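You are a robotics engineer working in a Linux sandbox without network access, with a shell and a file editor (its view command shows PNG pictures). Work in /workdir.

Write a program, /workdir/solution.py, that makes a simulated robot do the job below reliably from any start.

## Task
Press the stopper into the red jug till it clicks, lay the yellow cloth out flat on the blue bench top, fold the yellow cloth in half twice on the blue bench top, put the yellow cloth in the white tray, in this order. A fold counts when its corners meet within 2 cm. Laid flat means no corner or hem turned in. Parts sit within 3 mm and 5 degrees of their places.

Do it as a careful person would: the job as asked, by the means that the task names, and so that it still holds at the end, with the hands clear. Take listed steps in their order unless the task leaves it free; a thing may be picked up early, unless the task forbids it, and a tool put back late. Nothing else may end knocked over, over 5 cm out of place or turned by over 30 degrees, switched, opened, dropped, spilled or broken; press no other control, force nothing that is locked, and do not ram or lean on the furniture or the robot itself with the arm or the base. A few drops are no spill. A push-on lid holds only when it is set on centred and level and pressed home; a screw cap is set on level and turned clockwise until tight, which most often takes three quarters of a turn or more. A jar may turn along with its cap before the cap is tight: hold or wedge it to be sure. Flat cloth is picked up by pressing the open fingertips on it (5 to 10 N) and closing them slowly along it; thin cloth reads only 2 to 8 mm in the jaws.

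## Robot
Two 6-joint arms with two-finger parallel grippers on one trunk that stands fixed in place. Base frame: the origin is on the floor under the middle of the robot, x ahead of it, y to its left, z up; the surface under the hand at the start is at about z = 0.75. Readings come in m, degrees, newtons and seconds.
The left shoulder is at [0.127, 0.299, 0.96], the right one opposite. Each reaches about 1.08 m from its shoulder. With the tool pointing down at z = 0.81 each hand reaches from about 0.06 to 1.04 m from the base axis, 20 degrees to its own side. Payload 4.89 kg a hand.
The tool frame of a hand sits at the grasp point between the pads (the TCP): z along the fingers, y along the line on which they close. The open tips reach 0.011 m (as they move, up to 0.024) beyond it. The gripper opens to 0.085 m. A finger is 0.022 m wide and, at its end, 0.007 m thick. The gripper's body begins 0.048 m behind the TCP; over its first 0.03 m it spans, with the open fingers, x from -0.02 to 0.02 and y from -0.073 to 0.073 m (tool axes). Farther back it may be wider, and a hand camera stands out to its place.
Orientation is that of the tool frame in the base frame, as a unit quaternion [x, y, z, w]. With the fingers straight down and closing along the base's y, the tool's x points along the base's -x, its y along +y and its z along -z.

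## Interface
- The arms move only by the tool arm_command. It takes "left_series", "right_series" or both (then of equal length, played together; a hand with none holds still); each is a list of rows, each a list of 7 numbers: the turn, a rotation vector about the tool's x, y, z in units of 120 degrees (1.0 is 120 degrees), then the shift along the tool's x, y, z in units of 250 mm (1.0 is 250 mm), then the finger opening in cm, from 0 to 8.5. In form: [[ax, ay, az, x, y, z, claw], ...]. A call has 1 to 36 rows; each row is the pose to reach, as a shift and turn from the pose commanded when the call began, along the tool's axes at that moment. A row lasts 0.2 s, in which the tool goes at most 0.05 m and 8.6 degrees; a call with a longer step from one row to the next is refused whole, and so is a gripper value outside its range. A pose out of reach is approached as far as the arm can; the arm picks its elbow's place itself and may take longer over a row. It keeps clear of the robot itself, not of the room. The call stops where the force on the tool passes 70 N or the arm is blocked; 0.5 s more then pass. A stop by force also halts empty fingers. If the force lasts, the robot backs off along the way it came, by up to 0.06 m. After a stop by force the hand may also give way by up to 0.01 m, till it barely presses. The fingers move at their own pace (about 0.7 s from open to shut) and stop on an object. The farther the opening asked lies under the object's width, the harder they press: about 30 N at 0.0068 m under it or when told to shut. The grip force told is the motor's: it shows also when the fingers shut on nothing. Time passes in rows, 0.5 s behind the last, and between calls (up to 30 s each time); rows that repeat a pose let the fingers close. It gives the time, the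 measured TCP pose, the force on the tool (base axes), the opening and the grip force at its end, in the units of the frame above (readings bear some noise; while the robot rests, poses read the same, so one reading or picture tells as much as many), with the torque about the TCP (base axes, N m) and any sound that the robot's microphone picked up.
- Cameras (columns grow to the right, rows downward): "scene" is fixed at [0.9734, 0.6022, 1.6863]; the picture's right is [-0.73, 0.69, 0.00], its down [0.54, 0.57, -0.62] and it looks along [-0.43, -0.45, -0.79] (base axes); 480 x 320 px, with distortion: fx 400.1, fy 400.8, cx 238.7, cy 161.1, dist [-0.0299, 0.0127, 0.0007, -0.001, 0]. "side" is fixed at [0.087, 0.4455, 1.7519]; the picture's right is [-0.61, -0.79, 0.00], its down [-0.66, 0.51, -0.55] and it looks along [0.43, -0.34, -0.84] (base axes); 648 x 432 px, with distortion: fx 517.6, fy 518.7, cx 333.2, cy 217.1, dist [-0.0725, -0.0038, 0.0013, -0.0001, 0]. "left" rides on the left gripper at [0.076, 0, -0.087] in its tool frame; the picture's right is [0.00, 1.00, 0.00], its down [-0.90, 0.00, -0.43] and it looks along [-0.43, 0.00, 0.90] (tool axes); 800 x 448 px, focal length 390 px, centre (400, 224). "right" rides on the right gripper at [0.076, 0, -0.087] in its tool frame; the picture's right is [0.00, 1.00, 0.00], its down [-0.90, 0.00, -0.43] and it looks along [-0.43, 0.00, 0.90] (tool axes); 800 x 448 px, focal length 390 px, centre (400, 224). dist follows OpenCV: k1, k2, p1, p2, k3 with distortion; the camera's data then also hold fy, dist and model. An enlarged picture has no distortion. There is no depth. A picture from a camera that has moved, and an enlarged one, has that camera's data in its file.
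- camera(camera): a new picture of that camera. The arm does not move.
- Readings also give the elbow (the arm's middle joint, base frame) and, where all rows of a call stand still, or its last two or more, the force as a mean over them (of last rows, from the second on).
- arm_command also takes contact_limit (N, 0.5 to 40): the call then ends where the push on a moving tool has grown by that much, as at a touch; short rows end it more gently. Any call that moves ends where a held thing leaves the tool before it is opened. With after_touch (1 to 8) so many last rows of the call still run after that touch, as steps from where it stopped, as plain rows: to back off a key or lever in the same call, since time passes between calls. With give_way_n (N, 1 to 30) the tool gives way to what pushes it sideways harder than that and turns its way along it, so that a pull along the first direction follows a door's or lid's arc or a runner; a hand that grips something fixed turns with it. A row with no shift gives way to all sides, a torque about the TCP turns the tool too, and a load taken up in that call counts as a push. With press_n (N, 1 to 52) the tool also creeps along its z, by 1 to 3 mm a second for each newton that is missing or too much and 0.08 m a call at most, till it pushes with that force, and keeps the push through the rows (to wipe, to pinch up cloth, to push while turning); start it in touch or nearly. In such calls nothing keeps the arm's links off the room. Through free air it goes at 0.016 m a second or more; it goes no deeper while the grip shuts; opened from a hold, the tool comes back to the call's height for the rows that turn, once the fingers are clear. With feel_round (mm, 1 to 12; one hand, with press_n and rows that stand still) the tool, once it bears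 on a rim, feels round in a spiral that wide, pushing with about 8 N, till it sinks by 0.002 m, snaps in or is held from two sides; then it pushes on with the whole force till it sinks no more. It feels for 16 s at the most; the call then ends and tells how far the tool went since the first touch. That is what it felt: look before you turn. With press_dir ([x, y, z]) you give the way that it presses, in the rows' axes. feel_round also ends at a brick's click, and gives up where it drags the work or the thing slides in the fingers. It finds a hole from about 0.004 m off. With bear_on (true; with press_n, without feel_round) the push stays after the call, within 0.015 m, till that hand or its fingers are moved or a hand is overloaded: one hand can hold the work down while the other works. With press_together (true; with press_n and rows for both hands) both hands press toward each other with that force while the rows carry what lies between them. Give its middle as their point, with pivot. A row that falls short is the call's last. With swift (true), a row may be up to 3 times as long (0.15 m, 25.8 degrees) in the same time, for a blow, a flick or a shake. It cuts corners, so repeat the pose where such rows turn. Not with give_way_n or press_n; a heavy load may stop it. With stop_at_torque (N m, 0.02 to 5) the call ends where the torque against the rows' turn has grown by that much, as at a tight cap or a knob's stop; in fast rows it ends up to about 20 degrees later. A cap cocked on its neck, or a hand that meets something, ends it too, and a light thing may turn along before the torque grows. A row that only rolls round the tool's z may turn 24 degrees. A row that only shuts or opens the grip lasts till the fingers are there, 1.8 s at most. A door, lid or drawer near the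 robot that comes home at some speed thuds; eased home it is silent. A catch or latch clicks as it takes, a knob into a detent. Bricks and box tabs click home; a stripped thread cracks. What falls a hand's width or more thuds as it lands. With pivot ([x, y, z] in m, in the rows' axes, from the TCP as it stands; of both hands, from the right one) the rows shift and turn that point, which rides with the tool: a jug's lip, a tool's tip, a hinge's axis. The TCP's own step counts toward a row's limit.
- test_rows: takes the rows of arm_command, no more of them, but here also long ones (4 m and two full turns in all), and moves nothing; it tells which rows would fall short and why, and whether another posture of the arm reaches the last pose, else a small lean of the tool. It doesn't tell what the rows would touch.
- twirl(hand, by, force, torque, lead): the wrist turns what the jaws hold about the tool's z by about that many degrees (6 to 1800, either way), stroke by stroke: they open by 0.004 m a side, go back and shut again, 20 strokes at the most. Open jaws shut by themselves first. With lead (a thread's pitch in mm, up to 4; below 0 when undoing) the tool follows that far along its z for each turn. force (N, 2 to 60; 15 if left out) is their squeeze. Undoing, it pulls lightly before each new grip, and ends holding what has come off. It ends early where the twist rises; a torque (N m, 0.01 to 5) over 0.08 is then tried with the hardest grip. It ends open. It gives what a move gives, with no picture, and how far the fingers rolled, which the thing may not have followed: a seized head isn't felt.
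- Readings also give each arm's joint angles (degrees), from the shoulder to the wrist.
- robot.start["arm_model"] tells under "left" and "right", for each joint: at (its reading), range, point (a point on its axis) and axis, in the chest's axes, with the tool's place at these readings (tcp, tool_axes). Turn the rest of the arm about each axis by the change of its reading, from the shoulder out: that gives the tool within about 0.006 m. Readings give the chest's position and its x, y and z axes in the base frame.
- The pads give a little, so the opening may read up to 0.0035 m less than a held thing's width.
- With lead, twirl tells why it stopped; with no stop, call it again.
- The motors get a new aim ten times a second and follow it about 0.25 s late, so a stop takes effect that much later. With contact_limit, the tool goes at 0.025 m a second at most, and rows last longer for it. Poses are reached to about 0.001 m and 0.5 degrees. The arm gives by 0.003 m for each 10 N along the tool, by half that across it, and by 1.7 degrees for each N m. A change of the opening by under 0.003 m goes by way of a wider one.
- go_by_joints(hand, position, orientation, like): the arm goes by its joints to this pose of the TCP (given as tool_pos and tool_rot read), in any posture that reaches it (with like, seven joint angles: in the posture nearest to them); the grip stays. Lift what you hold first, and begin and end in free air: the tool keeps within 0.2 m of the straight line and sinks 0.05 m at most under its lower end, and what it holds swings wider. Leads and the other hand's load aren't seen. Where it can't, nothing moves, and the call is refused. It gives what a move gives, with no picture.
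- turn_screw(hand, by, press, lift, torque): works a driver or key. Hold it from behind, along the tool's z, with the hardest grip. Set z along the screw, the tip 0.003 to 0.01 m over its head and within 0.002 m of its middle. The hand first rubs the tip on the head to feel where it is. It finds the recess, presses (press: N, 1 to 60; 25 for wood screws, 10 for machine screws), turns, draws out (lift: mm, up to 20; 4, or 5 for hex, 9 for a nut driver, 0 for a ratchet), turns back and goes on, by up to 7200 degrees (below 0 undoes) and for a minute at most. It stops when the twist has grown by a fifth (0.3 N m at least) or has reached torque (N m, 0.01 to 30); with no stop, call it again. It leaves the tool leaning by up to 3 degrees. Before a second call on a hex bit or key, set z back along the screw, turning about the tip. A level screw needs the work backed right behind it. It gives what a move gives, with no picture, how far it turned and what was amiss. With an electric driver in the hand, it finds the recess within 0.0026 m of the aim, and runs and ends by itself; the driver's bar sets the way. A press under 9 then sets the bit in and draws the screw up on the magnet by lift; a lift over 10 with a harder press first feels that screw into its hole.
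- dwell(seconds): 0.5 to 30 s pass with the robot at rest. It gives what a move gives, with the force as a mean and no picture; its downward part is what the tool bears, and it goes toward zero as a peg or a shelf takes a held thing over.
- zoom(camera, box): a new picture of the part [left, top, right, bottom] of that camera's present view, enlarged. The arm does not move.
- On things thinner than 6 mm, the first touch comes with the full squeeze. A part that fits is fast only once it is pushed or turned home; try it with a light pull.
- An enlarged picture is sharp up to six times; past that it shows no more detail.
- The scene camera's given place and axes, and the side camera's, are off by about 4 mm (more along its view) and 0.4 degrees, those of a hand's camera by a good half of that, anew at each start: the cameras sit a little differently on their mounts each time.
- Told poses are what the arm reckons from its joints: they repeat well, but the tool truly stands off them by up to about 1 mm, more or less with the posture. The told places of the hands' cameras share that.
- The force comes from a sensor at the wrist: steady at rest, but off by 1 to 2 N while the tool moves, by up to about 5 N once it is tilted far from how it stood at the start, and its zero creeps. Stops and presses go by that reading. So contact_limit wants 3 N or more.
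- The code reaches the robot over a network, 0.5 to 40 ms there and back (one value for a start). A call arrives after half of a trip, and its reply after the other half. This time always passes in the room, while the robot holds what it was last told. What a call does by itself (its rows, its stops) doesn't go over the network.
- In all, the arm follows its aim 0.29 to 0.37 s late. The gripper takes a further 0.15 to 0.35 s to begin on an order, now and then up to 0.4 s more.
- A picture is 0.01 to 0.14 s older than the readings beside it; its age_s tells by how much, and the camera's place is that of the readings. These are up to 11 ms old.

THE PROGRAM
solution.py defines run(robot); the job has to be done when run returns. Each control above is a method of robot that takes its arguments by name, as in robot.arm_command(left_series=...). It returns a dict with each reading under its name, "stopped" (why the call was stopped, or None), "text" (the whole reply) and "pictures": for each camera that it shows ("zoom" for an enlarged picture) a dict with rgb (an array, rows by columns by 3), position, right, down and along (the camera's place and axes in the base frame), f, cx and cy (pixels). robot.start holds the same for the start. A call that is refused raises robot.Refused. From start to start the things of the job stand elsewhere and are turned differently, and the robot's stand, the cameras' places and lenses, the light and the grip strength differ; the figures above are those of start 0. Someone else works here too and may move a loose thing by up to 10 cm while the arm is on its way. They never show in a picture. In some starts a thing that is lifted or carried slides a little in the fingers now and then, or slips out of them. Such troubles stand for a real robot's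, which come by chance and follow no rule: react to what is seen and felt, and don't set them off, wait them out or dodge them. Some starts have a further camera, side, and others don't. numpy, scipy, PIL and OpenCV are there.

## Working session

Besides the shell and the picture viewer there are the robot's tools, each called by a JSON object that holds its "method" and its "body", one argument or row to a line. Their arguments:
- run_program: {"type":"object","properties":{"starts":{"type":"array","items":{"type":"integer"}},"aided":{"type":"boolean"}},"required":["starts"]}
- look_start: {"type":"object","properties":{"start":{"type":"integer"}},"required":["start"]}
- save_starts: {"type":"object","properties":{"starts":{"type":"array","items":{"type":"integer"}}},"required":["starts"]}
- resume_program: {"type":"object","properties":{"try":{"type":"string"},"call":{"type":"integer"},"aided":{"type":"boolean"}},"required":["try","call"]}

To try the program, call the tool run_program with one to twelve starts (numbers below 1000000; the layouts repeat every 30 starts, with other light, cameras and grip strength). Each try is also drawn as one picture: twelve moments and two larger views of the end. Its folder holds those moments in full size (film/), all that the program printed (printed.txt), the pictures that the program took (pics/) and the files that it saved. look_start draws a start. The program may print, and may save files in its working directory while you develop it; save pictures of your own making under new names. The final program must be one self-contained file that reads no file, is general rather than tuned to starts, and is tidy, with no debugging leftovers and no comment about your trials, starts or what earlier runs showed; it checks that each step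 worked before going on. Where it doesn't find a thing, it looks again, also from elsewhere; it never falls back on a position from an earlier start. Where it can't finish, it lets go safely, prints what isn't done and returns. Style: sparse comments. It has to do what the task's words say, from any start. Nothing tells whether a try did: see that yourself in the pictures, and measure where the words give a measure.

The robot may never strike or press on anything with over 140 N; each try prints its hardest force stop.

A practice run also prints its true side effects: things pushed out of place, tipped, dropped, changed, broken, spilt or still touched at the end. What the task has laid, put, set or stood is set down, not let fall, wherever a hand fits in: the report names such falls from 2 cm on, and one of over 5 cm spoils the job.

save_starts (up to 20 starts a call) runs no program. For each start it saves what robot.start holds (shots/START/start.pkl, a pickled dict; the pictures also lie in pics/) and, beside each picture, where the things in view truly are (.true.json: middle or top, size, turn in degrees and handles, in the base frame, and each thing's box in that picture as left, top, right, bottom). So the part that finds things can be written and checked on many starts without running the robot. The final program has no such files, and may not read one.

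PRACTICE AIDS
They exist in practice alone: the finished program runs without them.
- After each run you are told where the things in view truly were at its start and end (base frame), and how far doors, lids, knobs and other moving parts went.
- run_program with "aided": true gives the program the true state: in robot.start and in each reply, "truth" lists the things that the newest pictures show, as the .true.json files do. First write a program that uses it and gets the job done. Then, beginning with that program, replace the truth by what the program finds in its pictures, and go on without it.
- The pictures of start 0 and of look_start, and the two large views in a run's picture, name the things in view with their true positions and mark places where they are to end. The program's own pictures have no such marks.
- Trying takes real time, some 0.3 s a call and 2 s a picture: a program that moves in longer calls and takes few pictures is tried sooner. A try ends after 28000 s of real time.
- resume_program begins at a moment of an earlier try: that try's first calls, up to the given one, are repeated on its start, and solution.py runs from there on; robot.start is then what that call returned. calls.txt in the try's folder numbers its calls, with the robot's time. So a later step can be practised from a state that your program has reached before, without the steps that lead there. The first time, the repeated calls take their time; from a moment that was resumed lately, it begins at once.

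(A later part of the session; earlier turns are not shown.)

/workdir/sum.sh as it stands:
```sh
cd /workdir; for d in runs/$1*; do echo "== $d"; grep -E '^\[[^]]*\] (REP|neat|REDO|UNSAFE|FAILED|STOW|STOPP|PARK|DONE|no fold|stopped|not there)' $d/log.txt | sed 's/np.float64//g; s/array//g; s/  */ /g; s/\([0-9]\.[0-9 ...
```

```bash
cd /workdir && sh sum.sh 095 | grep -vE 'REP (corner|edges|taut|lean)' | cut -c1-180
```

```text
== runs/095_start100
[38.0 c26] STOPPERED
[234.7 c132] REP flat [327. 321. 326. 328.] [1. 1. 2. 1.] 0.96
[253.7 c142] REP gripped [(0.0018, 43.7), (0.0018, 44.0)] {'left': ([0.3287, 0.1405]), 'right': ([ 0.3287, -0.1415])} [ 0.314 0.162 0.78 0.312 -0.158 0.783 0.629 -0.179 0.754 0.631
[256.7 c144] REP top [0.0018, 0.0018] (+0,+162,z-5) (-1,-156,z-1) (+157,-172,z-149) (+161,+149,z-149) w282 [ 0. -0.1 -0.4]
[264.9 c152] REP laid [ 0.613 0.158 0.781 0.622 -0.176 0.786 0.645 -0.181 0.761 0.635 0.137 0.753] [ 0.2 -3. 0. ] [0.7 4.7 0.8]
[266.3 c153] REP opened [ 0.63 0.153 0.777 0.631 -0.167 0.782 0.646 -0.181 0.759 0.635 0.137 0.753]
[269.9 c156] REP skew -0.0045
[273.7 c158] neat? -178:331/1/3 -89:163/4/2 1:339/3/1 94:166/1/2
[273.7 c158] REP seen spread 339 (-4,-172,z1) (+7,+157,z12) (+5,+167,z7) (-7,-152,z1)
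[292.9 c165] neat? -92:330/2/3 -5:160/4/0 87:343/3/2 179:166/2/1
[292.9 c165] REP seen spread 342 (-172,-9,z1) (+156,+4,z10) (+169,+10,z6) (-152,-4,z1)
[309.9 c175] REP gripped [(0.0018, 43.7), (0.0021, 44.1)] {'left': ([0.3237, 0.0615]), 'right': ([ 0.3262, -0.0605])} [0.311 0.083 0.779 0.629 0.076 0.76 0.642 0.07 0.756 0.321 0.0
[312.9 c177] REP top [0.0018, 0.0021] (-1,+82,z-7) (+148,+87,z-141) (+163,+81,z-145) (-29,-40,z-133) w121 [ 0.5 0.1 -0.6]
[316.3 c180] REP laid [ 0.627 0.074 0.781 0.628 0.077 0.76 0.642 0.073 0.752 0.513 -0.055 0.766] [-0.1 0.2 -0.2] [0.2 1. 2.1]
[317.7 c181] REP opened [ 0.645 0.076 0.766 0.629 0.078 0.758 0.642 0.073 0.752 0.512 -0.055 0.766]
[321.3 c184] REP skew -0.0025
[325.1 c186] neat? -177:168/1/3 -85:163/2/2 2:164/4/2 94:163/1/4
[325.1 c186] REP seen spread 188 (+38,-34,z1) (+21,-36,z3) (+33,-31,z1) (-92,+102,z12)
[325.1 c186] neat? -177:168/1/3 -85:163/2/2 2:164/4/2 94:163/1/4
[325.1 c186] REP seen spread 188 (+38,-34,z1) (+21,-36,z3) (+33,-31,z1) (-92,+102,z12)
[351.4 c199] REP gripped [(0.0024, 44.0)] {'right': ([0.322, 0.004])} [ 0.462 0.088 0.751 0.443 0.089 0.753 0.455 0.085 0.751 0.324 -0.036 0.767]
[363.3 c202] REP in tray 0.0032 [1.1 0.2 5.6] [ 0.636 -0.373 0.76 0.623 -0.375 0.758 0.617 -0.367 0.755 0.614 -0.37 0.759]
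[371.6 c208] neat? -100:140/5/10 -9:177/2/5 85:184/3/5 -175:167/11/7
[371.6 c208] REP seen spread 22 (+13,+2,z10) (+0,+4,z8) (-6,-4,z5) (-9,-1,z9)
[371.6 c208] REDO
[540.5 c276] REP flat [321. 325. 332. 320.] [1. 7. 3. 3.] 0.97
[555.1 c286] REP gripped [(0.0703, 0.1), (0.0703, 0.1)] {'left': ([0.3285, 0.1522]), 'right': ([ 0.3285, -0.1357])} [ 0.638 0.175 0.751 0.631 -0.145 0.757 0.307 -0.155 0.741 0.31 0
[592.8 c306] REP gripped [(0.0018, 43.4), (0.0018, 43.7)] {'left': ([0.3275, 0.1497]), 'right': ([ 0.3275, -0.1392])} [ 0.636 0.174 0.751 0.63 -0.147 0.757 0.314 -0.156 0.78 0.311 
[595.8 c308] REP top [0.0018, 0.0018] (+162,+169,z-149) (+158,-152,z-143) (-0,-160,z-8) (-0,+154,z-4) w289 [-0.2 -0.7 -0.3]
[603.0 c315] REP laid [ 0.645 0.177 0.751 0.641 -0.145 0.756 0.624 -0.158 0.78 0.618 0.17 0.784] [-0.3 -0.2 0.2] [0.3 1.6 1.9]
[604.4 c316] REP opened [ 0.645 0.177 0.752 0.641 -0.145 0.756 0.641 -0.155 0.772 0.636 0.17 0.771]
[608.0 c319] REP skew -0.0020
[611.8 c321] neat? -180:335/2/3 -89:167/1/4 1:336/1/5 91:166/1/4
[611.8 c321] REP seen spread 333 (+0,-165,z1) (-3,+158,z1) (+3,+168,z1) (-1,-160,z2)
[631.2 c328] neat? -92:336/2/2 -1:166/2/3 89:338/1/5 179:163/1/3
[631.2 c328] REP seen spread 334 (-166,-7,z1) (+158,+9,z1) (+168,+3,z1) (-161,-6,z2)
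[648.1 c338] REP gripped [(0.0021, 44.3), (0.0021, 43.6)] {'left': ([0.3257, 0.062 ]), 'right': ([ 0.3257, -0.06 ])} [0.312 0.081 0.779 0.625 0.07 0.751 0.635 0.076 0.751 0.314 0.0
[651.1 c340] REP top [0.0021, 0.0021] (-1,+81,z-5) (+147,+75,z-149) (+157,+81,z-149) (+0,+78,z-9) w123 [ 0. -0.3 -0.3]
[654.5 c343] REP laid [0.622 0.075 0.784 0.63 0.069 0.75 0.64 0.075 0.752 0.622 0.072 0.779] [0. 0.2 1. ] [0.4 1.6 1.6]
[655.9 c344] REP opened [0.641 0.076 0.775 0.63 0.07 0.751 0.64 0.075 0.752 0.639 0.072 0.772]
[659.5 c347] REP skew -0.0010
[663.3 c349] neat? -91:165/1/3 -4:167/2/3 88:168/1/4 177:168/1/2
[663.3 c349] REP seen spread 20 (+6,-4,z7) (-11,+4,z1) (-1,-1,z1) (+5,+0,z6)
[663.3 c349] neat? -91:165/1/3 -4:167/2/3 88:168/1/4 177:168/1/2
[663.3 c349] REP seen spread 20 (+6,-4,z7) (-11,+4,z1) (-1,-1,z1) (+5,+0,z6)
[689.8 c362] REP gripped [(0.0028, 44.3)] {'right': ([0.321, 0.003])} [0.463 0.089 0.755 0.448 0.08 0.751 0.458 0.086 0.751 0.464 0.085 0.755]
[701.7 c365] REP in tray 0.0028 [0.9 0.3 0.2] [ 0.618 -0.353 0.76 0.61 -0.359 0.755 0.615 -0.359 0.756 0.617 -0.357 0.76 ]
[709.7 c371] neat? -178:172/2/2 -88:169/1/1 0:175/2/3 92:176/2/4
[709.7 c371] REP seen spread 10 (+2,-4,z10) (-5,+2,z5) (+0,+2,z6) (+2,-1,z9)
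[709.7 c371] STOWED
[718.5 c378] REP jug slid 0.057 0.0522
[753.6 c409] DONE
== runs/095_start59
[41.5 c26] STOPPERED
[190.1 c101] REP flat [332. 329. 330. 336.] [1. 5. 4. 1.] 1.0
[223.1 c118] REP gripped [(0.0016, 41.0), (0.0016, 40.8)] {'left': ([0.3775, 0.1581]), 'right': ([ 0.3775, -0.1251])} [ 0.361 0.178 0.782 0.684 0.182 0.755 0.689 -0.152 0.754 0.361
[226.2 c120] REP top [0.0016, 0.0016] (-0,+163,z-1) (+155,+169,z-145) (+163,-163,z-146) (+0,-158,z-2) w283 [0.5 0.3 0.1]
[233.8 c127] REP laid [ 0.672 0.185 0.786 0.693 0.181 0.756 0.693 -0.151 0.751 0.671 -0.148 0.786] [0.4 0.2 0.1] [-1. 1.1 0.2]
[235.2 c128] REP opened [ 0.69 0.181 0.776 0.692 0.18 0.756 0.694 -0.152 0.754 0.689 -0.148 0.776]
[238.7 c131] REP skew 0.0010
[242.6 c133] neat? -89:167/1/3 0:335/2/2 91:166/2/1 180:336/1/2
[242.6 c133] REP seen spread 336 (+2,-169,z2) (-2,-166,z1) (-1,+167,z1) (+2,+167,z1)
[262.3 c140] neat? -90:335/1/1 1:165/3/2 89:335/1/2 -179:166/1/3
[262.3 c140] REP seen spread 335 (+168,+2,z2) (+165,-2,z1) (-167,-1,z1) (-167,+1,z1)
[280.7 c150] REP gripped [(0.002, 41.1), (0.002, 40.7)] {'left': ([0.3765, 0.0768]), 'right': ([ 0.376 , -0.0452])} [ 0.684 -0.075 0.752 0.681 -0.071 0.751 0.361 -0.065 0.779 0.362
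[283.8 c152] REP top [0.002, 0.002] (+158,-88,z-148) (+155,-84,z-149) (-0,-80,z-6) (-0,-81,z-8) w122 [0.5 0.5 0. ]
[287.0 c155] REP laid [ 0.687 -0.076 0.752 0.684 -0.071 0.751 0.667 -0.07 0.782 0.667 -0.071 0.779] [-0.4 0.7 1.2] [-1.6 0.5 1.5]
[288.4 c156] REP opened [ 0.686 -0.076 0.752 0.683 -0.072 0.751 0.685 -0.072 0.769 0.684 -0.072 0.768]
[292.0 c159] REP skew 0.0020
[295.8 c161] neat? -92:167/2/3 -3:167/2/3 87:167/2/2 177:168/1/3
[295.8 c161] REP seen spread 8 (-1,+3,z2) (-4,-2,z1) (+2,-1,z6) (+2,-1,z2)
[295.8 c161] neat? -92:167/2/3 -3:167/2/3 87:167/2/2 177:168/1/3
[295.8 c161] REP seen spread 8 (-1,+3,z2) (-4,-2,z1) (+2,-1,z6) (+2,-1,z2)
[322.4 c174] REP gripped [(0.0028, 41.2)] {'right': ([0.3725, 0.017 ])} [ 0.512 -0.067 0.752 0.509 -0.063 0.751 0.513 -0.064 0.756 0.515 -0.064 0.752]
[333.7 c177] REP in tray 0.0028 [-0.7 -1. 0.8] [ 0.666 -0.367 0.756 0.663 -0.364 0.755 0.667 -0.364 0.759 0.67 -0.361 0.756]
[342.0 c183] neat? -177:168/2/1 -88:173/1/2 4:173/1/5 94:169/2/2
[342.0 c183] REP seen spread 8 (-0,+3,z6) (-3,+1,z5) (-0,+1,z9) (+4,-3,z6)
[342.0 c183] STOWED
[370.8 c204] DONE
== runs/095_start61
[37.5 c24] STOPPERED
[51.3 c36] REP jug slid 0.0568 0.0519
[222.3 c119] REP flat [333. 327. 326. 328.] [1. 1. 1. 1.] 0.97
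[242.8 c130] REP gripped [(0.0017, 42.6), (0.0017, 43.1)] {'left': ([0.3265, 0.1582]), 'right': ([ 0.3265, -0.1257])} [ 0.313 -0.142 0.782 0.312 0.177 0.784 0.63 0.178 0.751 0.634 
[245.9 c132] REP top [0.0017, 0.0017] (+0,-158,z-4) (+0,+160,z-2) (+153,+168,z-149) (+161,-159,z-149) w285 [-0.8 0.1 0.2]
[254.8 c140] REP laid [ 0.618 -0.153 0.784 0.617 0.181 0.785 0.639 0.175 0.751 0.646 -0.15 0.751] [-0.7 -1.4 0.1] [0. 0.5 1.1]
[256.3 c141] REP opened [ 0.636 -0.151 0.775 0.633 0.18 0.771 0.638 0.175 0.751 0.646 -0.15 0.751]
[259.9 c144] REP skew -0.0015
[263.8 c146] neat? -88:164/2/4 -0:336/2/1 91:167/2/1 -180:337/2/4
[263.8 c146] REP seen spread 335 (+1,+166,z2) (-1,-168,z10) (-4,-161,z1) (+4,+163,z1)
[283.8 c153] neat? -92:336/3/4 -0:164/4/5 88:333/1/1 179:166/1/4
[283.8 c153] REP seen spread 335 (+167,+5,z2) (-168,-4,z10) (-162,-2,z1) (+163,+2,z1)
[302.4 c163] REP gripped [(0.002, 42.9), (0.002, 43.3)] {'left': ([0.3205, 0.0773]), 'right': ([ 0.322 , -0.0447])} [0.63 0.104 0.752 0.308 0.097 0.781 0.312 0.095 0.776 0.627 0.10
[305.5 c165] REP top [0.002, 0.002] (+159,+87,z-148) (+1,+82,z-6) (+1,+79,z-10) (+156,+90,z-149) w123 [-0.1 -0.4 -0.2]
[308.8 c168] REP laid [0.635 0.105 0.751 0.614 0.1 0.782 0.612 0.098 0.778 0.632 0.108 0.751] [-0.6 -1.7 2.3] [-0.2 0.2 3. ]
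[310.4 c169] REP opened [0.634 0.106 0.751 0.633 0.1 0.776 0.626 0.099 0.773 0.631 0.108 0.751]
[313.9 c172] REP skew -0.0020
[317.6 c174] neat? -175:168/1/3 -85:166/1/2 2:165/1/1 94:172/2/4
[317.6 c174] REP seen spread 12 (+0,-1,z1) (+6,+1,z1) (-4,+4,z6) (-3,-3,z1)
[317.6 c174] neat? -175:168/1/3 -85:166/1/2 2:165/1/1 94:172/2/4
[317.6 c174] REP seen spread 12 (+0,-1,z1) (+6,+1,z1) (-4,+4,z6) (-3,-3,z1)
[344.7 c187] REP gripped [(0.0029, 42.7)] {'right': ([0.321, 0.016])} [0.461 0.1 0.751 0.467 0.098 0.751 0.456 0.096 0.757 0.459 0.103 0.751]
[356.1 c190] REP in tray 0.0029 [0.4 0.4 0.6] [ 0.621 -0.237 0.755 0.622 -0.216 0.755 0.613 -0.215 0.757 0.619 -0.228 0.755]
[364.6 c196] neat? -179:172/3/7 -88:167/1/3 -6:162/8/0 88:185/5/13
[364.6 c196] REP seen spread 24 (+2,+13,z5) (+3,-8,z5) (-7,-9,z7) (+0,+4,z5)
[364.6 c196] STOWED
[383.6 c211] REP jug slid 0.0568 0.0496
[411.1 c232] DONE
== runs/095_start65
[43.9 c30] STOPPERED
[222.8 c125] REP flat [331. 332. 331. 325.] [ 1. 1. 1. 12.] 0.98
[240.8 c135] REP gripped [(0.0019, 4.6), (0.0016, 26.8)] {'left': ([0.474 , 0.1492]), 'right': ([ 0.474 , -0.1387])} [ 0.784 0.177 0.751 0.785 -0.157 0.751 0.46 -0.154 0.78 0.469 0
[243.9 c137] REP top [0.0019, 0.0016] (+164,+169,z-149) (+160,-165,z-149) (+0,-159,z-6) (+0,+147,z-19) w287 [-0.3 0.6 0.5]
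[250.2 c143] REP laid [ 0.79 0.176 0.751 0.785 -0.157 0.751 0.771 -0.158 0.782 0.763 0.159 0.769] [ 0. -0.2 1.5] [ 0.4 -1.5 1.1]
[251.7 c144] REP opened [ 0.79 0.176 0.751 0.786 -0.157 0.751 0.788 -0.16 0.752 0.78 0.16 0.765]
[255.1 c147] REP skew -0.0015
[258.9 c149] neat? -90:166/1/3 -0:334/2/3 88:168/1/2 180:338/3/7
[258.9 c149] REP seen spread 336 (+4,-170,z1) (+0,+163,z1) (+2,+166,z2) (-6,-160,z2)
[278.4 c156] neat? -179:167/2/2 -89:336/3/5 1:166/1/4 90:336/2/2
[278.4 c156] REP seen spread 337 (-170,-2,z1) (+164,-3,z1) (+167,-4,z2) (-160,+9,z2)
[295.7 c166] REP gripped [(0.0024, 3.8), (0.0019, 27.0)] {'left': ([0.4732, 0.0632]), 'right': ([ 0.4697, -0.0607])} [0.461 0.086 0.779 0.783 0.082 0.751 0.786 0.083 0.752 0.467 0.
[298.7 c168] REP top [0.0024, 0.0019] (-0,+84,z-7) (+160,+84,z-149) (+163,+86,z-149) (+1,+79,z-16) w124 [0.6 0.4 0. ]
[301.9 c171] REP laid [0.768 0.082 0.781 0.784 0.082 0.751 0.787 0.083 0.752 0.767 0.077 0.772] [0.3 0.1 0.1] [ 0.7 -0.8 0.7]
[303.3 c172] REP opened [0.783 0.084 0.759 0.784 0.082 0.751 0.787 0.083 0.752 0.78 0.078 0.757]
[307.0 c175] REP skew -0.0010
[310.6 c177] neat? -180:172/1/4 -89:166/2/3 -0:166/1/2 89:169/1/2
[310.6 c177] REP seen spread 10 (-1,-2,z9) (+0,-0,z1) (+3,-1,z2) (-4,+4,z7)
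[310.6 c177] neat? -180:172/1/4 -89:166/2/3 -0:166/1/2 89:169/1/2
[310.6 c177] REP seen spread 10 (-1,-2,z9) (+0,-0,z1) (+3,-1,z2) (-4,+4,z7)
[337.3 c190] REP gripped [(0.0032, 27.0)] {'right': ([0.4702, 0.0015])} [0.613 0.086 0.759 0.613 0.085 0.751 0.616 0.086 0.752 0.609 0.081 0.757]
[348.8 c193] REP in tray 0.0032 [-0.7 0.3 0.1] [ 0.758 -0.297 0.763 0.759 -0.305 0.755 0.762 -0.304 0.756 0.759 -0.305 0.761]
[357.0 c199] neat? -178:174/1/4 -89:172/2/2 1:179/1/5 92:175/1/3
[357.0 c199] REP seen spread 11 (-1,-6,z12) (-0,+2,z5) (+3,+1,z6) (-0,+2,z11)
[357.0 c199] STOWED
[397.4 c233] DONE
== runs/095_start72
[40.4 c26] STOPPERED
[253.7 c138] REP flat [331. 329. 330. 329.] [ 7. 1. 11. 1.] 0.99
[272.0 c148] REP gripped [(0.0016, 43.4), (0.0016, 43.4)] {'left': ([0.426 , 0.1608]), 'right': ([ 0.4262, -0.1228])} [ 0.412 -0.143 0.781 0.736 -0.14 0.751 0.733 0.188 0.759 0.41 
[275.0 c150] REP top [0.0016, 0.0016] (-0,-161,z-4) (+158,-166,z-150) (+161,+160,z-139) (+0,+138,z-3) w283 [-0.4 -0.2 0.4]
[282.3 c157] REP laid [ 0.723 -0.138 0.785 0.747 -0.138 0.751 0.739 0.186 0.767 0.715 0.172 0.783] [-0.5 -0.3 0.1] [-0.4 0. 0.1]
[283.7 c158] REP opened [ 0.71 -0.137 0.787 0.747 -0.138 0.751 0.742 0.189 0.761 0.701 0.173 0.789]
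[287.2 c161] REP skew -0.0015
[290.9 c163] neat? -179:335/2/3 -89:168/2/4 2:334/2/5 91:165/2/3
[290.9 c163] REP seen spread 330 (+3,+163,z1) (+2,+163,z1) (-2,-167,z5) (-4,-160,z5)
[310.4 c170] neat? -179:164/3/6 -89:335/1/2 0:165/2/4 91:338/2/4
[310.4 c170] REP seen spread 333 (+165,-2,z1) (+164,-1,z1) (-168,-0,z4) (-163,+2,z5)
[328.3 c180] REP gripped [(0.0021, 43.4), (0.0021, 43.4)] {'left': ([0.4252, 0.0761]), 'right': ([ 0.4237, -0.0461])} [0.733 0.095 0.751 0.732 0.094 0.751 0.414 0.093 0.776 0.416 0
[331.3 c182] REP top [0.0021, 0.0021] (+156,+85,z-149) (+155,+84,z-149) (-1,+77,z-10) (+0,+74,z-14) w121 [-0.4 -0.4 0.3]
[334.5 c185] REP laid [0.733 0.095 0.751 0.732 0.094 0.751 0.716 0.093 0.777 0.715 0.089 0.773] [-0.5 0.1 0.3] [-0.3 0.2 -0.3]
[335.9 c186] REP opened [0.733 0.095 0.751 0.732 0.094 0.751 0.729 0.096 0.755 0.728 0.091 0.754]
[339.4 c189] REP skew -0.0005
[343.0 c191] neat? -179:171/1/3 -88:168/1/5 2:169/2/2 92:167/1/4
[343.0 c191] REP seen spread 7 (+3,-1,z1) (+2,-0,z1) (-1,-2,z5) (-2,+3,z4)
[343.0 c191] neat? -179:171/1/3 -88:168/1/5 2:169/2/2 92:167/1/4
[343.0 c191] REP seen spread 7 (+3,-1,z1) (+2,-0,z1) (-1,-2,z5) (-2,+3,z4)
[369.2 c204] REP gripped [(0.0028, 43.4)] {'right': ([0.4227, 0.0163])} [0.565 0.097 0.751 0.564 0.096 0.751 0.561 0.098 0.754 0.56 0.093 0.754]
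[380.5 c207] REP in tray 0.0028 [ 0.4 -0.1 -0.6] [ 0.712 -0.21 0.755 0.711 -0.208 0.755 0.71 -0.206 0.756 0.711 -0.212 0.756]
[388.6 c213] neat? -179:170/1/3 -90:169/1/2 1:173/4/2 91:170/1/5
[388.6 c213] REP seen spread 6 (+1,+1,z5) (+0,-1,z5) (-2,-3,z6) (-1,+3,z6)
[388.6 c213] STOWED
[419.7 c239] DONE
== runs/095_start84
[40.6 c24] STOPPERED
[529.7 c240] REP flat [322. 327. 331. 333.] [1. 1. 5. 1.] 0.98
[561.9 c257] REP gripped [(0.0016, 33.8), (0.002, 3.7)] {'left': ([0.5268, 0.1393]), 'right': ([ 0.5268, -0.1478])} [ 0.838 0.166 0.751 0.515 0.151 0.777 0.518 -0.16 0.775 0.84 -0.
[565.2 c259] REP top [0.0016, 0.002] (+163,+167,z-149) (+1,+155,z-10) (+0,-154,z-12) (+164,-163,z-149) w287 [-0.6 -0.1 -0.8]
[571.7 c265] REP laid [ 0.842 0.166 0.751 0.82 0.159 0.778 0.82 -0.162 0.776 0.84 -0.164 0.751] [ 0.1 -0.8 -0.7] [-0.1 0.2 0.5]
[573.2 c266] REP opened [ 0.842 0.166 0.751 0.822 0.16 0.768 0.83 -0.165 0.753 0.84 -0.164 0.751]
[576.7 c269] REP skew 0.0005
[580.4 c271] neat? 180:334/3/4 -90:163/2/5 -0:333/7/4 90:165/4/1
[580.4 c271] REP seen spread 331 (+9,-167,z1) (-11,-161,z18) (-3,+164,z3) (+7,+163,z1)
[600.2 c278] neat? -179:161/2/6 -90:335/5/3 1:167/7/3 91:336/4/3
[600.2 c278] REP seen spread 332 (+167,+5,z1) (+161,-14,z18) (-165,-1,z4) (-164,+10,z1)
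[617.9 c288] REP gripped [(0.002, 33.6), (0.002, 33.9)] {'left': ([0.5232, 0.0591]), 'right': ([ 0.5238, -0.0681])} [ 0.832 -0.095 0.751 0.827 -0.076 0.768 0.512 -0.07 0.778 0.51 -
[621.0 c290] REP top [0.002, 0.002] (+157,-92,z-149) (+152,-73,z-133) (+0,-65,z-9) (-1,-75,z-5) w128 [-0.5 -0.3 -0.6]
[624.5 c293] REP laid [ 0.833 -0.098 0.751 0.828 -0.08 0.767 0.81 -0.076 0.778 0.811 -0.086 0.782] [-0.3 -0.5 -0.5] [-0.4 -0.1 0.9]
[626.0 c294] REP opened [ 0.833 -0.098 0.751 0.833 -0.086 0.759 0.826 -0.081 0.765 0.823 -0.092 0.769]
[629.6 c297] REP skew 0.0005
[633.5 c299] neat? -98:167/1/1 -6:167/6/4 80:168/1/1 174:172/1/5
[633.5 c299] REP seen spread 21 (+5,+10,z1) (+2,-5,z13) (-1,-7,z12) (-5,+4,z17)
[633.5 c299] neat? -98:167/1/1 -6:167/6/4 80:168/1/1 174:172/1/5
[633.5 c299] REP seen spread 21 (+5,+10,z1) (+2,-5,z13) (-1,-7,z12) (-5,+4,z17)
[660.7 c312] REP gripped [(0.0032, 33.7)] {'right': ([ 0.5235, -0.0075])} [ 0.664 -0.094 0.751 0.659 -0.08 0.762 0.657 -0.078 0.76 0.655 -0.089 0.765]
[672.8 c315] REP in tray 0.0032 [0.2 0. 0. ] [ 0.808 -0.532 0.755 0.81 -0.516 0.764 0.808 -0.515 0.763 0.807 -0.521 0.767]
[681.2 c321] neat? -94:171/2/1 -0:176/5/9 89:170/1/2 179:170/1/5
[681.2 c321] REP seen spread 19 (-0,+11,z5) (+2,-5,z14) (-0,-6,z13) (-1,-1,z17)
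[681.2 c321] STOWED
[706.2 c339] DONE
```

```bash
cd /workdir && cat src/fold.py
```

```text
HALF = SIDE / 2
OVERHANG = 0.028
DEPTH = 0.022
V = dict(pics=())  # dbg


def border(cam, xy, way, tone, z=BENCH_Z + 0.002):
    """How far along the way from this point the tone falls off; None if it does not within 25 mm."""
    m = Map(cam, xy, 0.045, 0.0005, z)
    run = np.arange(-0.03, 0.0301, 0.0005)
    band = xy + run[:, None, None] * way + np.linspace(-0.014, 0.014, 15)[:, None] * turned(way, 90)
    values = np.median(ndimage.map_coordinates(tone(m), np.moveaxis(m.cell(band), -1, 0), order=1), 1)
    high, low = np.median(values[:10]), np.median(values[-10:])
    return run[(values > (high + low) / 2).sum() - 1] if high - low > 25 else None


def warmth(m):
    return m.rgb[..., 0] - m.rgb[..., 2]


def blue_tone(m):
    return 100 * np.clip(m.blue, 0, 1)


def inset(corners):
    """Places for the two hands just inside these corners."""
    step = min(0.022, (corners["left"][1] - corners["right"][1]) / 2 - 0.061)
    return {h: corners[h] - [0, s * step] for h, s in SIGN.items()}


class Folding(Spreading):
    """Folds the cloth by sliding one side out over the bench's front edge, where the fingers can take all its layers flat."""

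    def __init__(self, robot):
        super().__init__(robot)
        self.skew = 0.0

    def square_up(self, shape, side):
        """Turns the cloth on the bench till this side faces the robot."""
        turn = wrap(180 - bearing(side.out))
        depth = np.ptp(shape.quad() @ side.out)
        goal = np.array([self.edge + 0.035 + depth / 2, self.site[1]])
        line, radius = 90 + 0.61 * turn, min(max(depth, side.length) / 2 - 0.02, 0.1)
        if not self.slide([(shape.quad().mean(0), line - turn), (goal, line)], radius, 3.0):
            raise Unsafe("the cloth could not be turned")
        self.cloth = goal

    def faces_robot(self, side):
        return side.out[0] < -0.98 and side.middle[0] > self.edge + 0.008

    def corner_seen(self, hand, xy, end, z):
        """The picture, and the corner as the end and the side next to it tell; None if they are not near xy."""
        cam, side = self.look(hand).centre_on_fingers(), SIGN[hand] * heading(90)
        save(f"hover{self.ncall:03d}{hand}", cam)
        offsets = [border(cam, xy - 0.025 * side, end, warmth, z), border(cam, xy - 0.045 * end, side, warmth)]
        self.log("REP corner", hand, xy, offsets, corners(self).ravel())
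        return cam, None if None in offsets else xy + offsets[0] * end + offsets[1] * side

    def jut_out(self, shape, side):
        """Slides this side out over the front edge. Where its corners then lie (None if they are not seen there) and the far ones."""
        middle = side.middle - 0.075 * side.out
        goal = np.array([self.edge - OVERHANG + 0.075, max(self.tray_side + 0.187, 0)])
        line = bearing(turned(side.out, -90))
        if not self.slide([(middle, line), (goal, 90)], max(side.length / 2 - 0.022, 0.062)):
            raise Unsafe("the cloth could not be slid to the edge")
        quad = goal + turned(shape.quad() - middle, 90 - line)
        self.cloth = quad.mean(0)
        near, far = (dict(zip(HANDS, sorted(pair, key=lambda c: -c[1]))) for pair in np.split(quad[quad[:, 0].argsort()], 2))
        self.travel({h: (at(xy + [0.012, 0], TOUCH_Z + 0.07), -90 * SIGN[h], WIDE) for h, xy in inset(near).items()})
        edges, seen = [], {}
        for h, s in SIGN.items():
            cam, seen[h] = self.corner_seen(h, near[h], -AHEAD, BENCH_Z - 0.003)
            edges.append(border(cam, np.array([self.edge, near[h][1] + 0.04 * s]), -AHEAD, blue_tone, BENCH_Z))
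        self.log("REP edges", self.edge, edges)
        if None not in edges:
            self.edge -= np.mean(edges)
        if any(c is None or not 0.006 < self.edge - c[0] < 0.04 for c in seen.values()):
            return None, far
        # A drooping end looks shorter than it is.
        return {h: np.array([min(c[0], near[h][0] + 0.005), c[1]]) for h, c in seen.items()}, far

    def fingertips(self, points, ahead, z, lean, jaws=0.0, **options):
        """A leg that puts the rear fingertip of each hand this far ahead of its point and above the bench."""
        leg, across = options, np.insert(heading(lean), 1, 0) * jaws / 200
        for h, xy in points.items():
            tip = down(-90 * SIGN[h], lean).apply([0, 0, touch_z(jaws) - BENCH_Z])
            leg[h] = (at(xy + ahead * AHEAD, BENCH_Z + z) + across - tip, (-90 * SIGN[h], lean), jaws)
        return leg

    def take_end(self, ends):
        """Lifts the jutting end on the lower fingers and closes on it. Where the tips hold it, or None."""
        grips = {h: np.array([min(x + DEPTH, self.edge), y]) for h, (x, y) in ends.items()}

        def tips(*pose, **options):
            return self.fingertips(grips, *pose, **options)

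        for lean, jaws in ((45, 7.0), (40, 7.7), (36, 8.4)):
            under = tips(-0.03, -0.032, lean, jaws)
            text = self.call("test_rows", **{h + "_series": self.rows(h, [under[h]]) for h in grips})["text"]
            self.log("REP lean", lean, text[:100].replace("\n", " "))
            if "fall short" not in text:
                break
        self.go(tips(-0.03, 0.04, lean, jaws), under, tips(-0.005, -0.032, lean, jaws, step=0.015), tips(-0.005, 0, lean, jaws, step=0.012),
                tips(0, 0.016, lean, jaws, step=0.012), tips(0, 0.016, lean, rows=6, ease=True, rest=2))
        self.log("REP gripped", [(self.gap(h), self.now[h + "_gripper_force"]) for h in grips], grips, corners(self).ravel())
        pics(self, "grip")
        if all(0.0009 < self.gap(h) < 0.008 for h in grips):
            return grips
        self.go(tips(0, 0.016, lean, JAWS, rows=4), tips(-0.04, 0.016, lean, JAWS, step=0.015), tips(-0.04, 0.08, 0, JAWS))
        return None

    def fold(self, shape, side):
        """Lays this side onto the opposite one; False if it could not be taken or slipped away."""
        near, far = self.jut_out(shape, side)
        grips = near and self.take_end(inset(near))
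        if not grips:
            return False

        def arc(part, z, lean, **options):
            left, right = (far[h] + (grips[h] - near[h]) * [-1, 1] + [0.002, 0] for h in HANDS)
            left, right = (grips[h] + (p - grips[h]) * part for h, p in zip(HANDS, (left, right)))
            half = unit(left - right) * width / 2
            return self.fingertips({h: (left + right) / 2 + s * half for h, s in SIGN.items()}, 0, z, lean, **options)

        def far_corners():
            found = {h: self.corner_seen(h, far[h], AHEAD, BENCH_Z + 0.002)[1] for h in HANDS}
            return {h: far[h] if xy is None else xy for h, xy in found.items()}

        width = norm(grips["left"] - grips["right"])
        if self.go(arc(0.12, 0.05, 30), arc(0.35, 0.105, 15), arc(0.52, 0.125, 0, rest=2), step=0.025)["stopped"]:
            self.log("REP slipped", self.now["stopped"])
            self.carry(arc(0, 0.02, 15), step=0.025)
            self.release(HANDS)
            return False
        hung(self, "top %s" % [self.gap(h) for h in HANDS])
        top, slack = {h: (self.pos(h), -90 * s, 6.0) for h, s in SIGN.items()}, self.tension()
        far = far_corners()
        # A long hem has to be taut, or its middle flops back when it is let go.
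        while HALF < width < side.length - 0.032 and self.tension() < slack + 1.2:
            width += 0.003
            self.go(arc(0.52, 0.125, 0, rest=1))
            self.log("REP taut", round(width, 4), round(side.length, 4), round(self.tension() - slack, 2))
        self.carry(arc(0.76, 0.088, -10), arc(0.94, 0.035, -10), arc(1, 0.013, -10, step=0.012, rest=1), step=0.022)
        pics(self, "laid")
        self.log("REP laid", corners(self).ravel(), self.force("left"), self.force("right"))
        self.go({h: (None, None, JAWS) for h in HANDS})
        pics(self, "open")
        self.log("REP opened", corners(self).ravel())
        sweep = [{h: (self.pos(h) + way, (-90 * s, lean)) for h, s in SIGN.items()} for way, lean in (([0.035, 0, 0], -3), ([0.04, 0, 0.05], 3))]
        self.go(*sweep, dict(top, rest=1, step=0.04), step=0.012)
        self.skew = sum(xy[1] - far[h][1] for h, xy in far_corners().items())
        self.log("REP skew", self.skew)
        self.cloth = np.mean(list(far.values()), 0) - HALF / 2 * AHEAD
        return True

    def is_neat(self, shape, length, slack):
        """Whether the outline is a clean rectangle of the right size: layers that lie askew make it larger or ragged."""
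        sides = sorted(shape.sides(), key=lambda s: s.length)
        excess = np.array([s.length for s in sides]) - [HALF, HALF, length, length]
        self.log("neat?", *(f"{bearing(s.out):.0f}:{s.length * 1000:.0f}/{s.ragged * 1000:.0f}/{s.missing * 1000:.0f}" for s in shape.sides()))
        report(self, "seen", -AHEAD)
        return shape.whole and np.abs(excess).max() < 0.016 + slack and all(s.ragged < 0.009 + slack and s.missing < 0.016 + slack for s in sides)

    def at_edge(self, work, shape, way, is_sound):
        """Turns the side that lies this way to the robot and does the work on it; the new outline, or None if the cloth gets out of shape."""
        for _ in range(6):
            if not is_sound(shape):
                return None
            side, way = max(shape.sides(), key=lambda s: s.out @ way), -AHEAD
            if not self.faces_robot(side):
                self.square_up(shape, side)
            elif work(shape, side):
                return self.see_cloth()
            else:
                shape = self.see_cloth()
                self.square_up(shape, max(shape.sides(), key=lambda s: s.out @ way))
            shape = self.see_cloth()
        return None

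    def fold_twice(self, shape, slack):
        """The outline of the folded cloth, or None if a fold came out badly."""
        sides_true(self, "flat")
        shape = self.at_edge(self.fold, shape, -AHEAD, lambda s: min(side.length for side in s.sides()) > SIDE - 0.03)
        # Folding the end where the lower layer stands out lets the upper layer's crease nest inside the lower one's.
        return shape and self.at_edge(self.fold, shape, heading(-90 if self.skew > 0 else 90), lambda s: self.is_neat(s, SIDE, slack))


class Stowing(Folding):
    """Carries the folded cloth by its spine and draws it over the tray's far rim, so that all layers trail the same way."""

    def check_tray(self):
        for _ in range(3):
            p = self.within_reach("right", at(self.tray[0] + [-0.14, 0.02], 1.22), 0)
            self.travel({"right": (p, (0, 0, 0), WIDE), "left": self.aside("left")})
            found = find_tray(self.look("right"), self.bench)
            self.log("tray", found, self.tray)
            if found is not None and found[3] and np.ptp(found[1]) < 0.012:
                self.tray = found
                return
            if found is not None:
                self.tray = (found[0], *self.tray[1:])

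    def lay_in_tray(self, shape, side):
        """False if the spine could not be taken."""
        self.check_tray()
        near, _ = self.jut_out(shape, side)
        if not near:
            return False
        self.travel({"left": self.aside("left")})
        grip = self.take_end({"right": (near["left"] + near["right"]) / 2})
        if not grip:
            return False
        tray = {"right": self.tray[0]}
        if self.go(*(self.fingertips(grip, *pose) for pose in ((0.03, 0.07, 30), (0.08, 0.14, 20), (0.12, 0.205, 20))), step=0.025)["stopped"]:
            raise Unsafe("the cloth slipped from the fingers")
        self.carry(self.fingertips(tray, 0.15, 0.205, 20, rest=2), step=0.03)
        path = ((0.14, 0.165, 20), (0.08, 0.135, 20), (0.02, 0.095, 20), (-0.04, 0.052, 15), (-0.066, 0.018, 10))
        self.carry(*(self.fingertips(tray, *pose) for pose in path), step=0.018, near="tray")
        self.log("REP in tray", self.gap("right"), self.force("right"), corners(self).ravel())
        pics(self, "in")
        self.release(["right"], 4.0, "tray")
        self.cloth = self.tray[0]
        return True

    def stow(self, shape, slack):
        """True once the cloth is seen to lie folded inside the tray."""
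        shape = self.at_edge(self.lay_in_tray, shape, -AHEAD, lambda s: self.is_neat(s, HALF, slack))
        self.check_tray()
        middle, half, turn = self.tray[:3]
        return shape and self.is_neat(shape, HALF, slack + 0.002) and (np.abs(turned(shape.points - middle, -turn)) < half).all()


class Job(Stowing):
    def __init__(self, robot):
        super().__init__(robot)
        self.undone = ["the stopper is not pressed home", "the cloth is not laid flat",
                       "the cloth is not folded twice", "the cloth is not in the tray"]

    def do_cloth(self, rounds=6):
        """Begins again from the flat cloth whenever a fold comes out badly."""
        steps = self.undone
        for attempt in range(rounds):
            self.choose_site()
            slack = 0.002 * max(attempt - 2, 0) ** 2
            try:
                self.undone = steps
                shape = self.lay_flat()
                self.undone = steps[1:]
                shape = self.fold_twice(shape, slack)
                if shape and self.is_neat(shape, HALF, slack):
                    self.undone = steps[2:]
                    if self.stow(shape, slack):
                        self.undone = []
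                        return
            except Unsafe:
                self.log("UNSAFE", self.why)
                self.let_go()
            self.hints, self.trailing = [], None
            self.log("REDO")
        raise Failed("the folds kept coming out badly")

    def do_all(self):
        self.overview()
        self.stopper_jug()
        self.undone = self.undone[1:]
        self.log("STOPPERED")
        self.park_jug()
        self.do_cloth()
        self.log("STOWED")

    def clear_hands(self):
        self.let_go()
        if self.bench is not None:
            self.travel({h: self.aside(h) for h in HANDS})

    def attempt(self, work):
        try:
            work()
            return True
        except (Failed, self.robot.Refused) as error:
            self.log("FAILED", error)
            print(f"Stopped: {error}")
            return False


def run(robot):
    job = Job(robot)
    if not job.attempt(job.do_all):
        job.attempt(job.let_go)
    if not job.attempt(job.return_jug):
        job.undone.append("the jug is not back in its place")
    job.attempt(job.clear_hands)
    job.log("DONE")
    print("Not done: " + "; ".join(job.undone) if job.undone else "Done.")
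```

```bash
cd /workdir && ls runs/095_start100/ | head -80; ls runs/095_start100/pics | wc -l; cat lib.py | head -60; cat zm.py
```

```text
calls.txt
film
film.png
hover060left.pkl
hover073left.pkl
hover074right.pkl
hover088left.pkl
hover089right.pkl
hover139left.pkl
hover140right.pkl
hover145left.pkl
hover146right.pkl
hover155left.pkl
hover156right.pkl
hover172left.pkl
hover173right.pkl
hover178left.pkl
hover179right.pkl
hover183left.pkl
hover184right.pkl
hover195left.pkl
hover196right.pkl
hover213right.pkl
hover224right.pkl
hover234left.pkl
hover235right.pkl
hover249left.pkl
hover250right.pkl
hover283left.pkl
hover284right.pkl
hover303left.pkl
hover304right.pkl
hover309left.pkl
hover310right.pkl
hover318left.pkl
hover319right.pkl
hover335left.pkl
hover336right.pkl
hover341left.pkl
hover342right.pkl
hover346left.pkl
hover347right.pkl
hover358left.pkl
hover359right.pkl
log.txt
pics
printed.txt
solution.py
truth.jsonl
view057.pkl
view069.pkl
view071.pkl
view084.pkl
view086.pkl
view099.pkl
view106.pkl
view113.pkl
view123.pkl
view132.pkl
view158.pkl
view165.pkl
view186.pkl
view206.pkl
view210.pkl
view221.pkl
view232.pkl
view245.pkl
view247.pkl
view260.pkl
view267.pkl
view276.pkl
view289.pkl
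view296.pkl
view321.pkl
view328.pkl
view349.pkl
view369.pkl
198
import pickle, cv2, numpy as np, glob, json, os, sys
exec(open('/workdir/src/base.py').read()); exec(open('/workdir/src/arm.py').read())
exec(open("/workdir/src/see.py").read()); exec(open("/workdir/src/shape.py").read())
def load(p):
    d=pickle.load(open(p,'rb'))
    one=lambda d: Cam(d, d.get('jaws', 8.5 if d['rgb'].shape[1]==800 and abs(d['f']-390)<20 else None))
    return [one(x) for x in d] if isinstance(d,list) else one(d)
np.set_printoptions(precision=3,suppress=True,linewidth=200)
def start(s): return pickle.load(open(f'/workdir/shots/{s}/start.pkl','rb'))
def things(s):
    T={}
    for f in glob.glob(f'/workdir/shots/{s}/pics/*.true.json'):
        for t in json.load(open(f))['things']: T[t['name']]=t
    return T
def tri(cs,ps):
    A=np.zeros((3,3));b=np.zeros(3)
    for c,p in zip(cs,ps):
        r=c.rays(np.array(p,float)); M=np.eye(3)-np.outer(r,r); A+=M;b+=M@c.pos
    return np.linalg.solve(A,b)
def mont(ims, cols, out='/workdir/v/a.jpg', w=None, labels=None):
    ims=[i if i.ndim==3 else np.dstack([i]*3) for i in ims]
    if w: ims=[cv2.resize(i,(w,int(i.shape[0]*w/i.shape[1])),interpolation=cv2.INTER_AREA if i.shape[1]>w else cv2.INTER_CUBIC) for i in ims]
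    H=max(i.shape[0] for i in ims); W=max(i.shape[1] for i in ims)
    rows=(len(ims)+cols-1)//cols
    M=np.zeros((rows*H,cols*W,3),np.uint8)
    for k,i in enumerate(ims):
        i=np.ascontiguousarray(i).copy()
        if labels: cv2.putText(i,str(labels[k]),(4,16),0,0.5,(255,255,255),1,cv2.LINE_AA)
        M[k//cols*H:k//cols*H+i.shape[0],k%cols*W:k%cols*W+i.shape[1]]=i
    cv2.imwrite(out,M[:,:,::-1],[cv2.IMWRITE_JPEG_QUALITY,90])
def truths(d):
    T={}
    for l in open(d+'/truth.jsonl'):
        r=json.loads(l)
        for t in r['truth']:
            if t['name']=='yellow cloth' and 'own_corners' in t: T[r['call']]=t
    return T
def _rays(self, px):
    px = np.asarray(px, float)
    n = cv2.undistortPoints(px.reshape(-1, 1, 2) + 0.5, self.K, self.dist).reshape(-1, 2)
    d = np.c_[n, np.ones(len(n))] @ self.R
    return (d / np.linalg.norm(d, axis=1, keepdims=True)).reshape(px.shape[:-1] + (3,))
Cam.rays = _rays
Cam.on_plane = lambda self, px, z: self.pos + self.rays(px) * ((z - self.pos[2]) / self.rays(px)[..., 2])[..., None]
from lib import *
fs=[f for r in sys.argv[1].split(',') for f in sorted(glob.glob('runs/'+r+'*/zoom*.pkl'))]
mont([load(f).rgb for f in fs],int(sys.argv[2]),w=int(sys.argv[3]),labels=[f[5:8]+' '+os.path.basename(f)[4:-4] for f in fs])
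```

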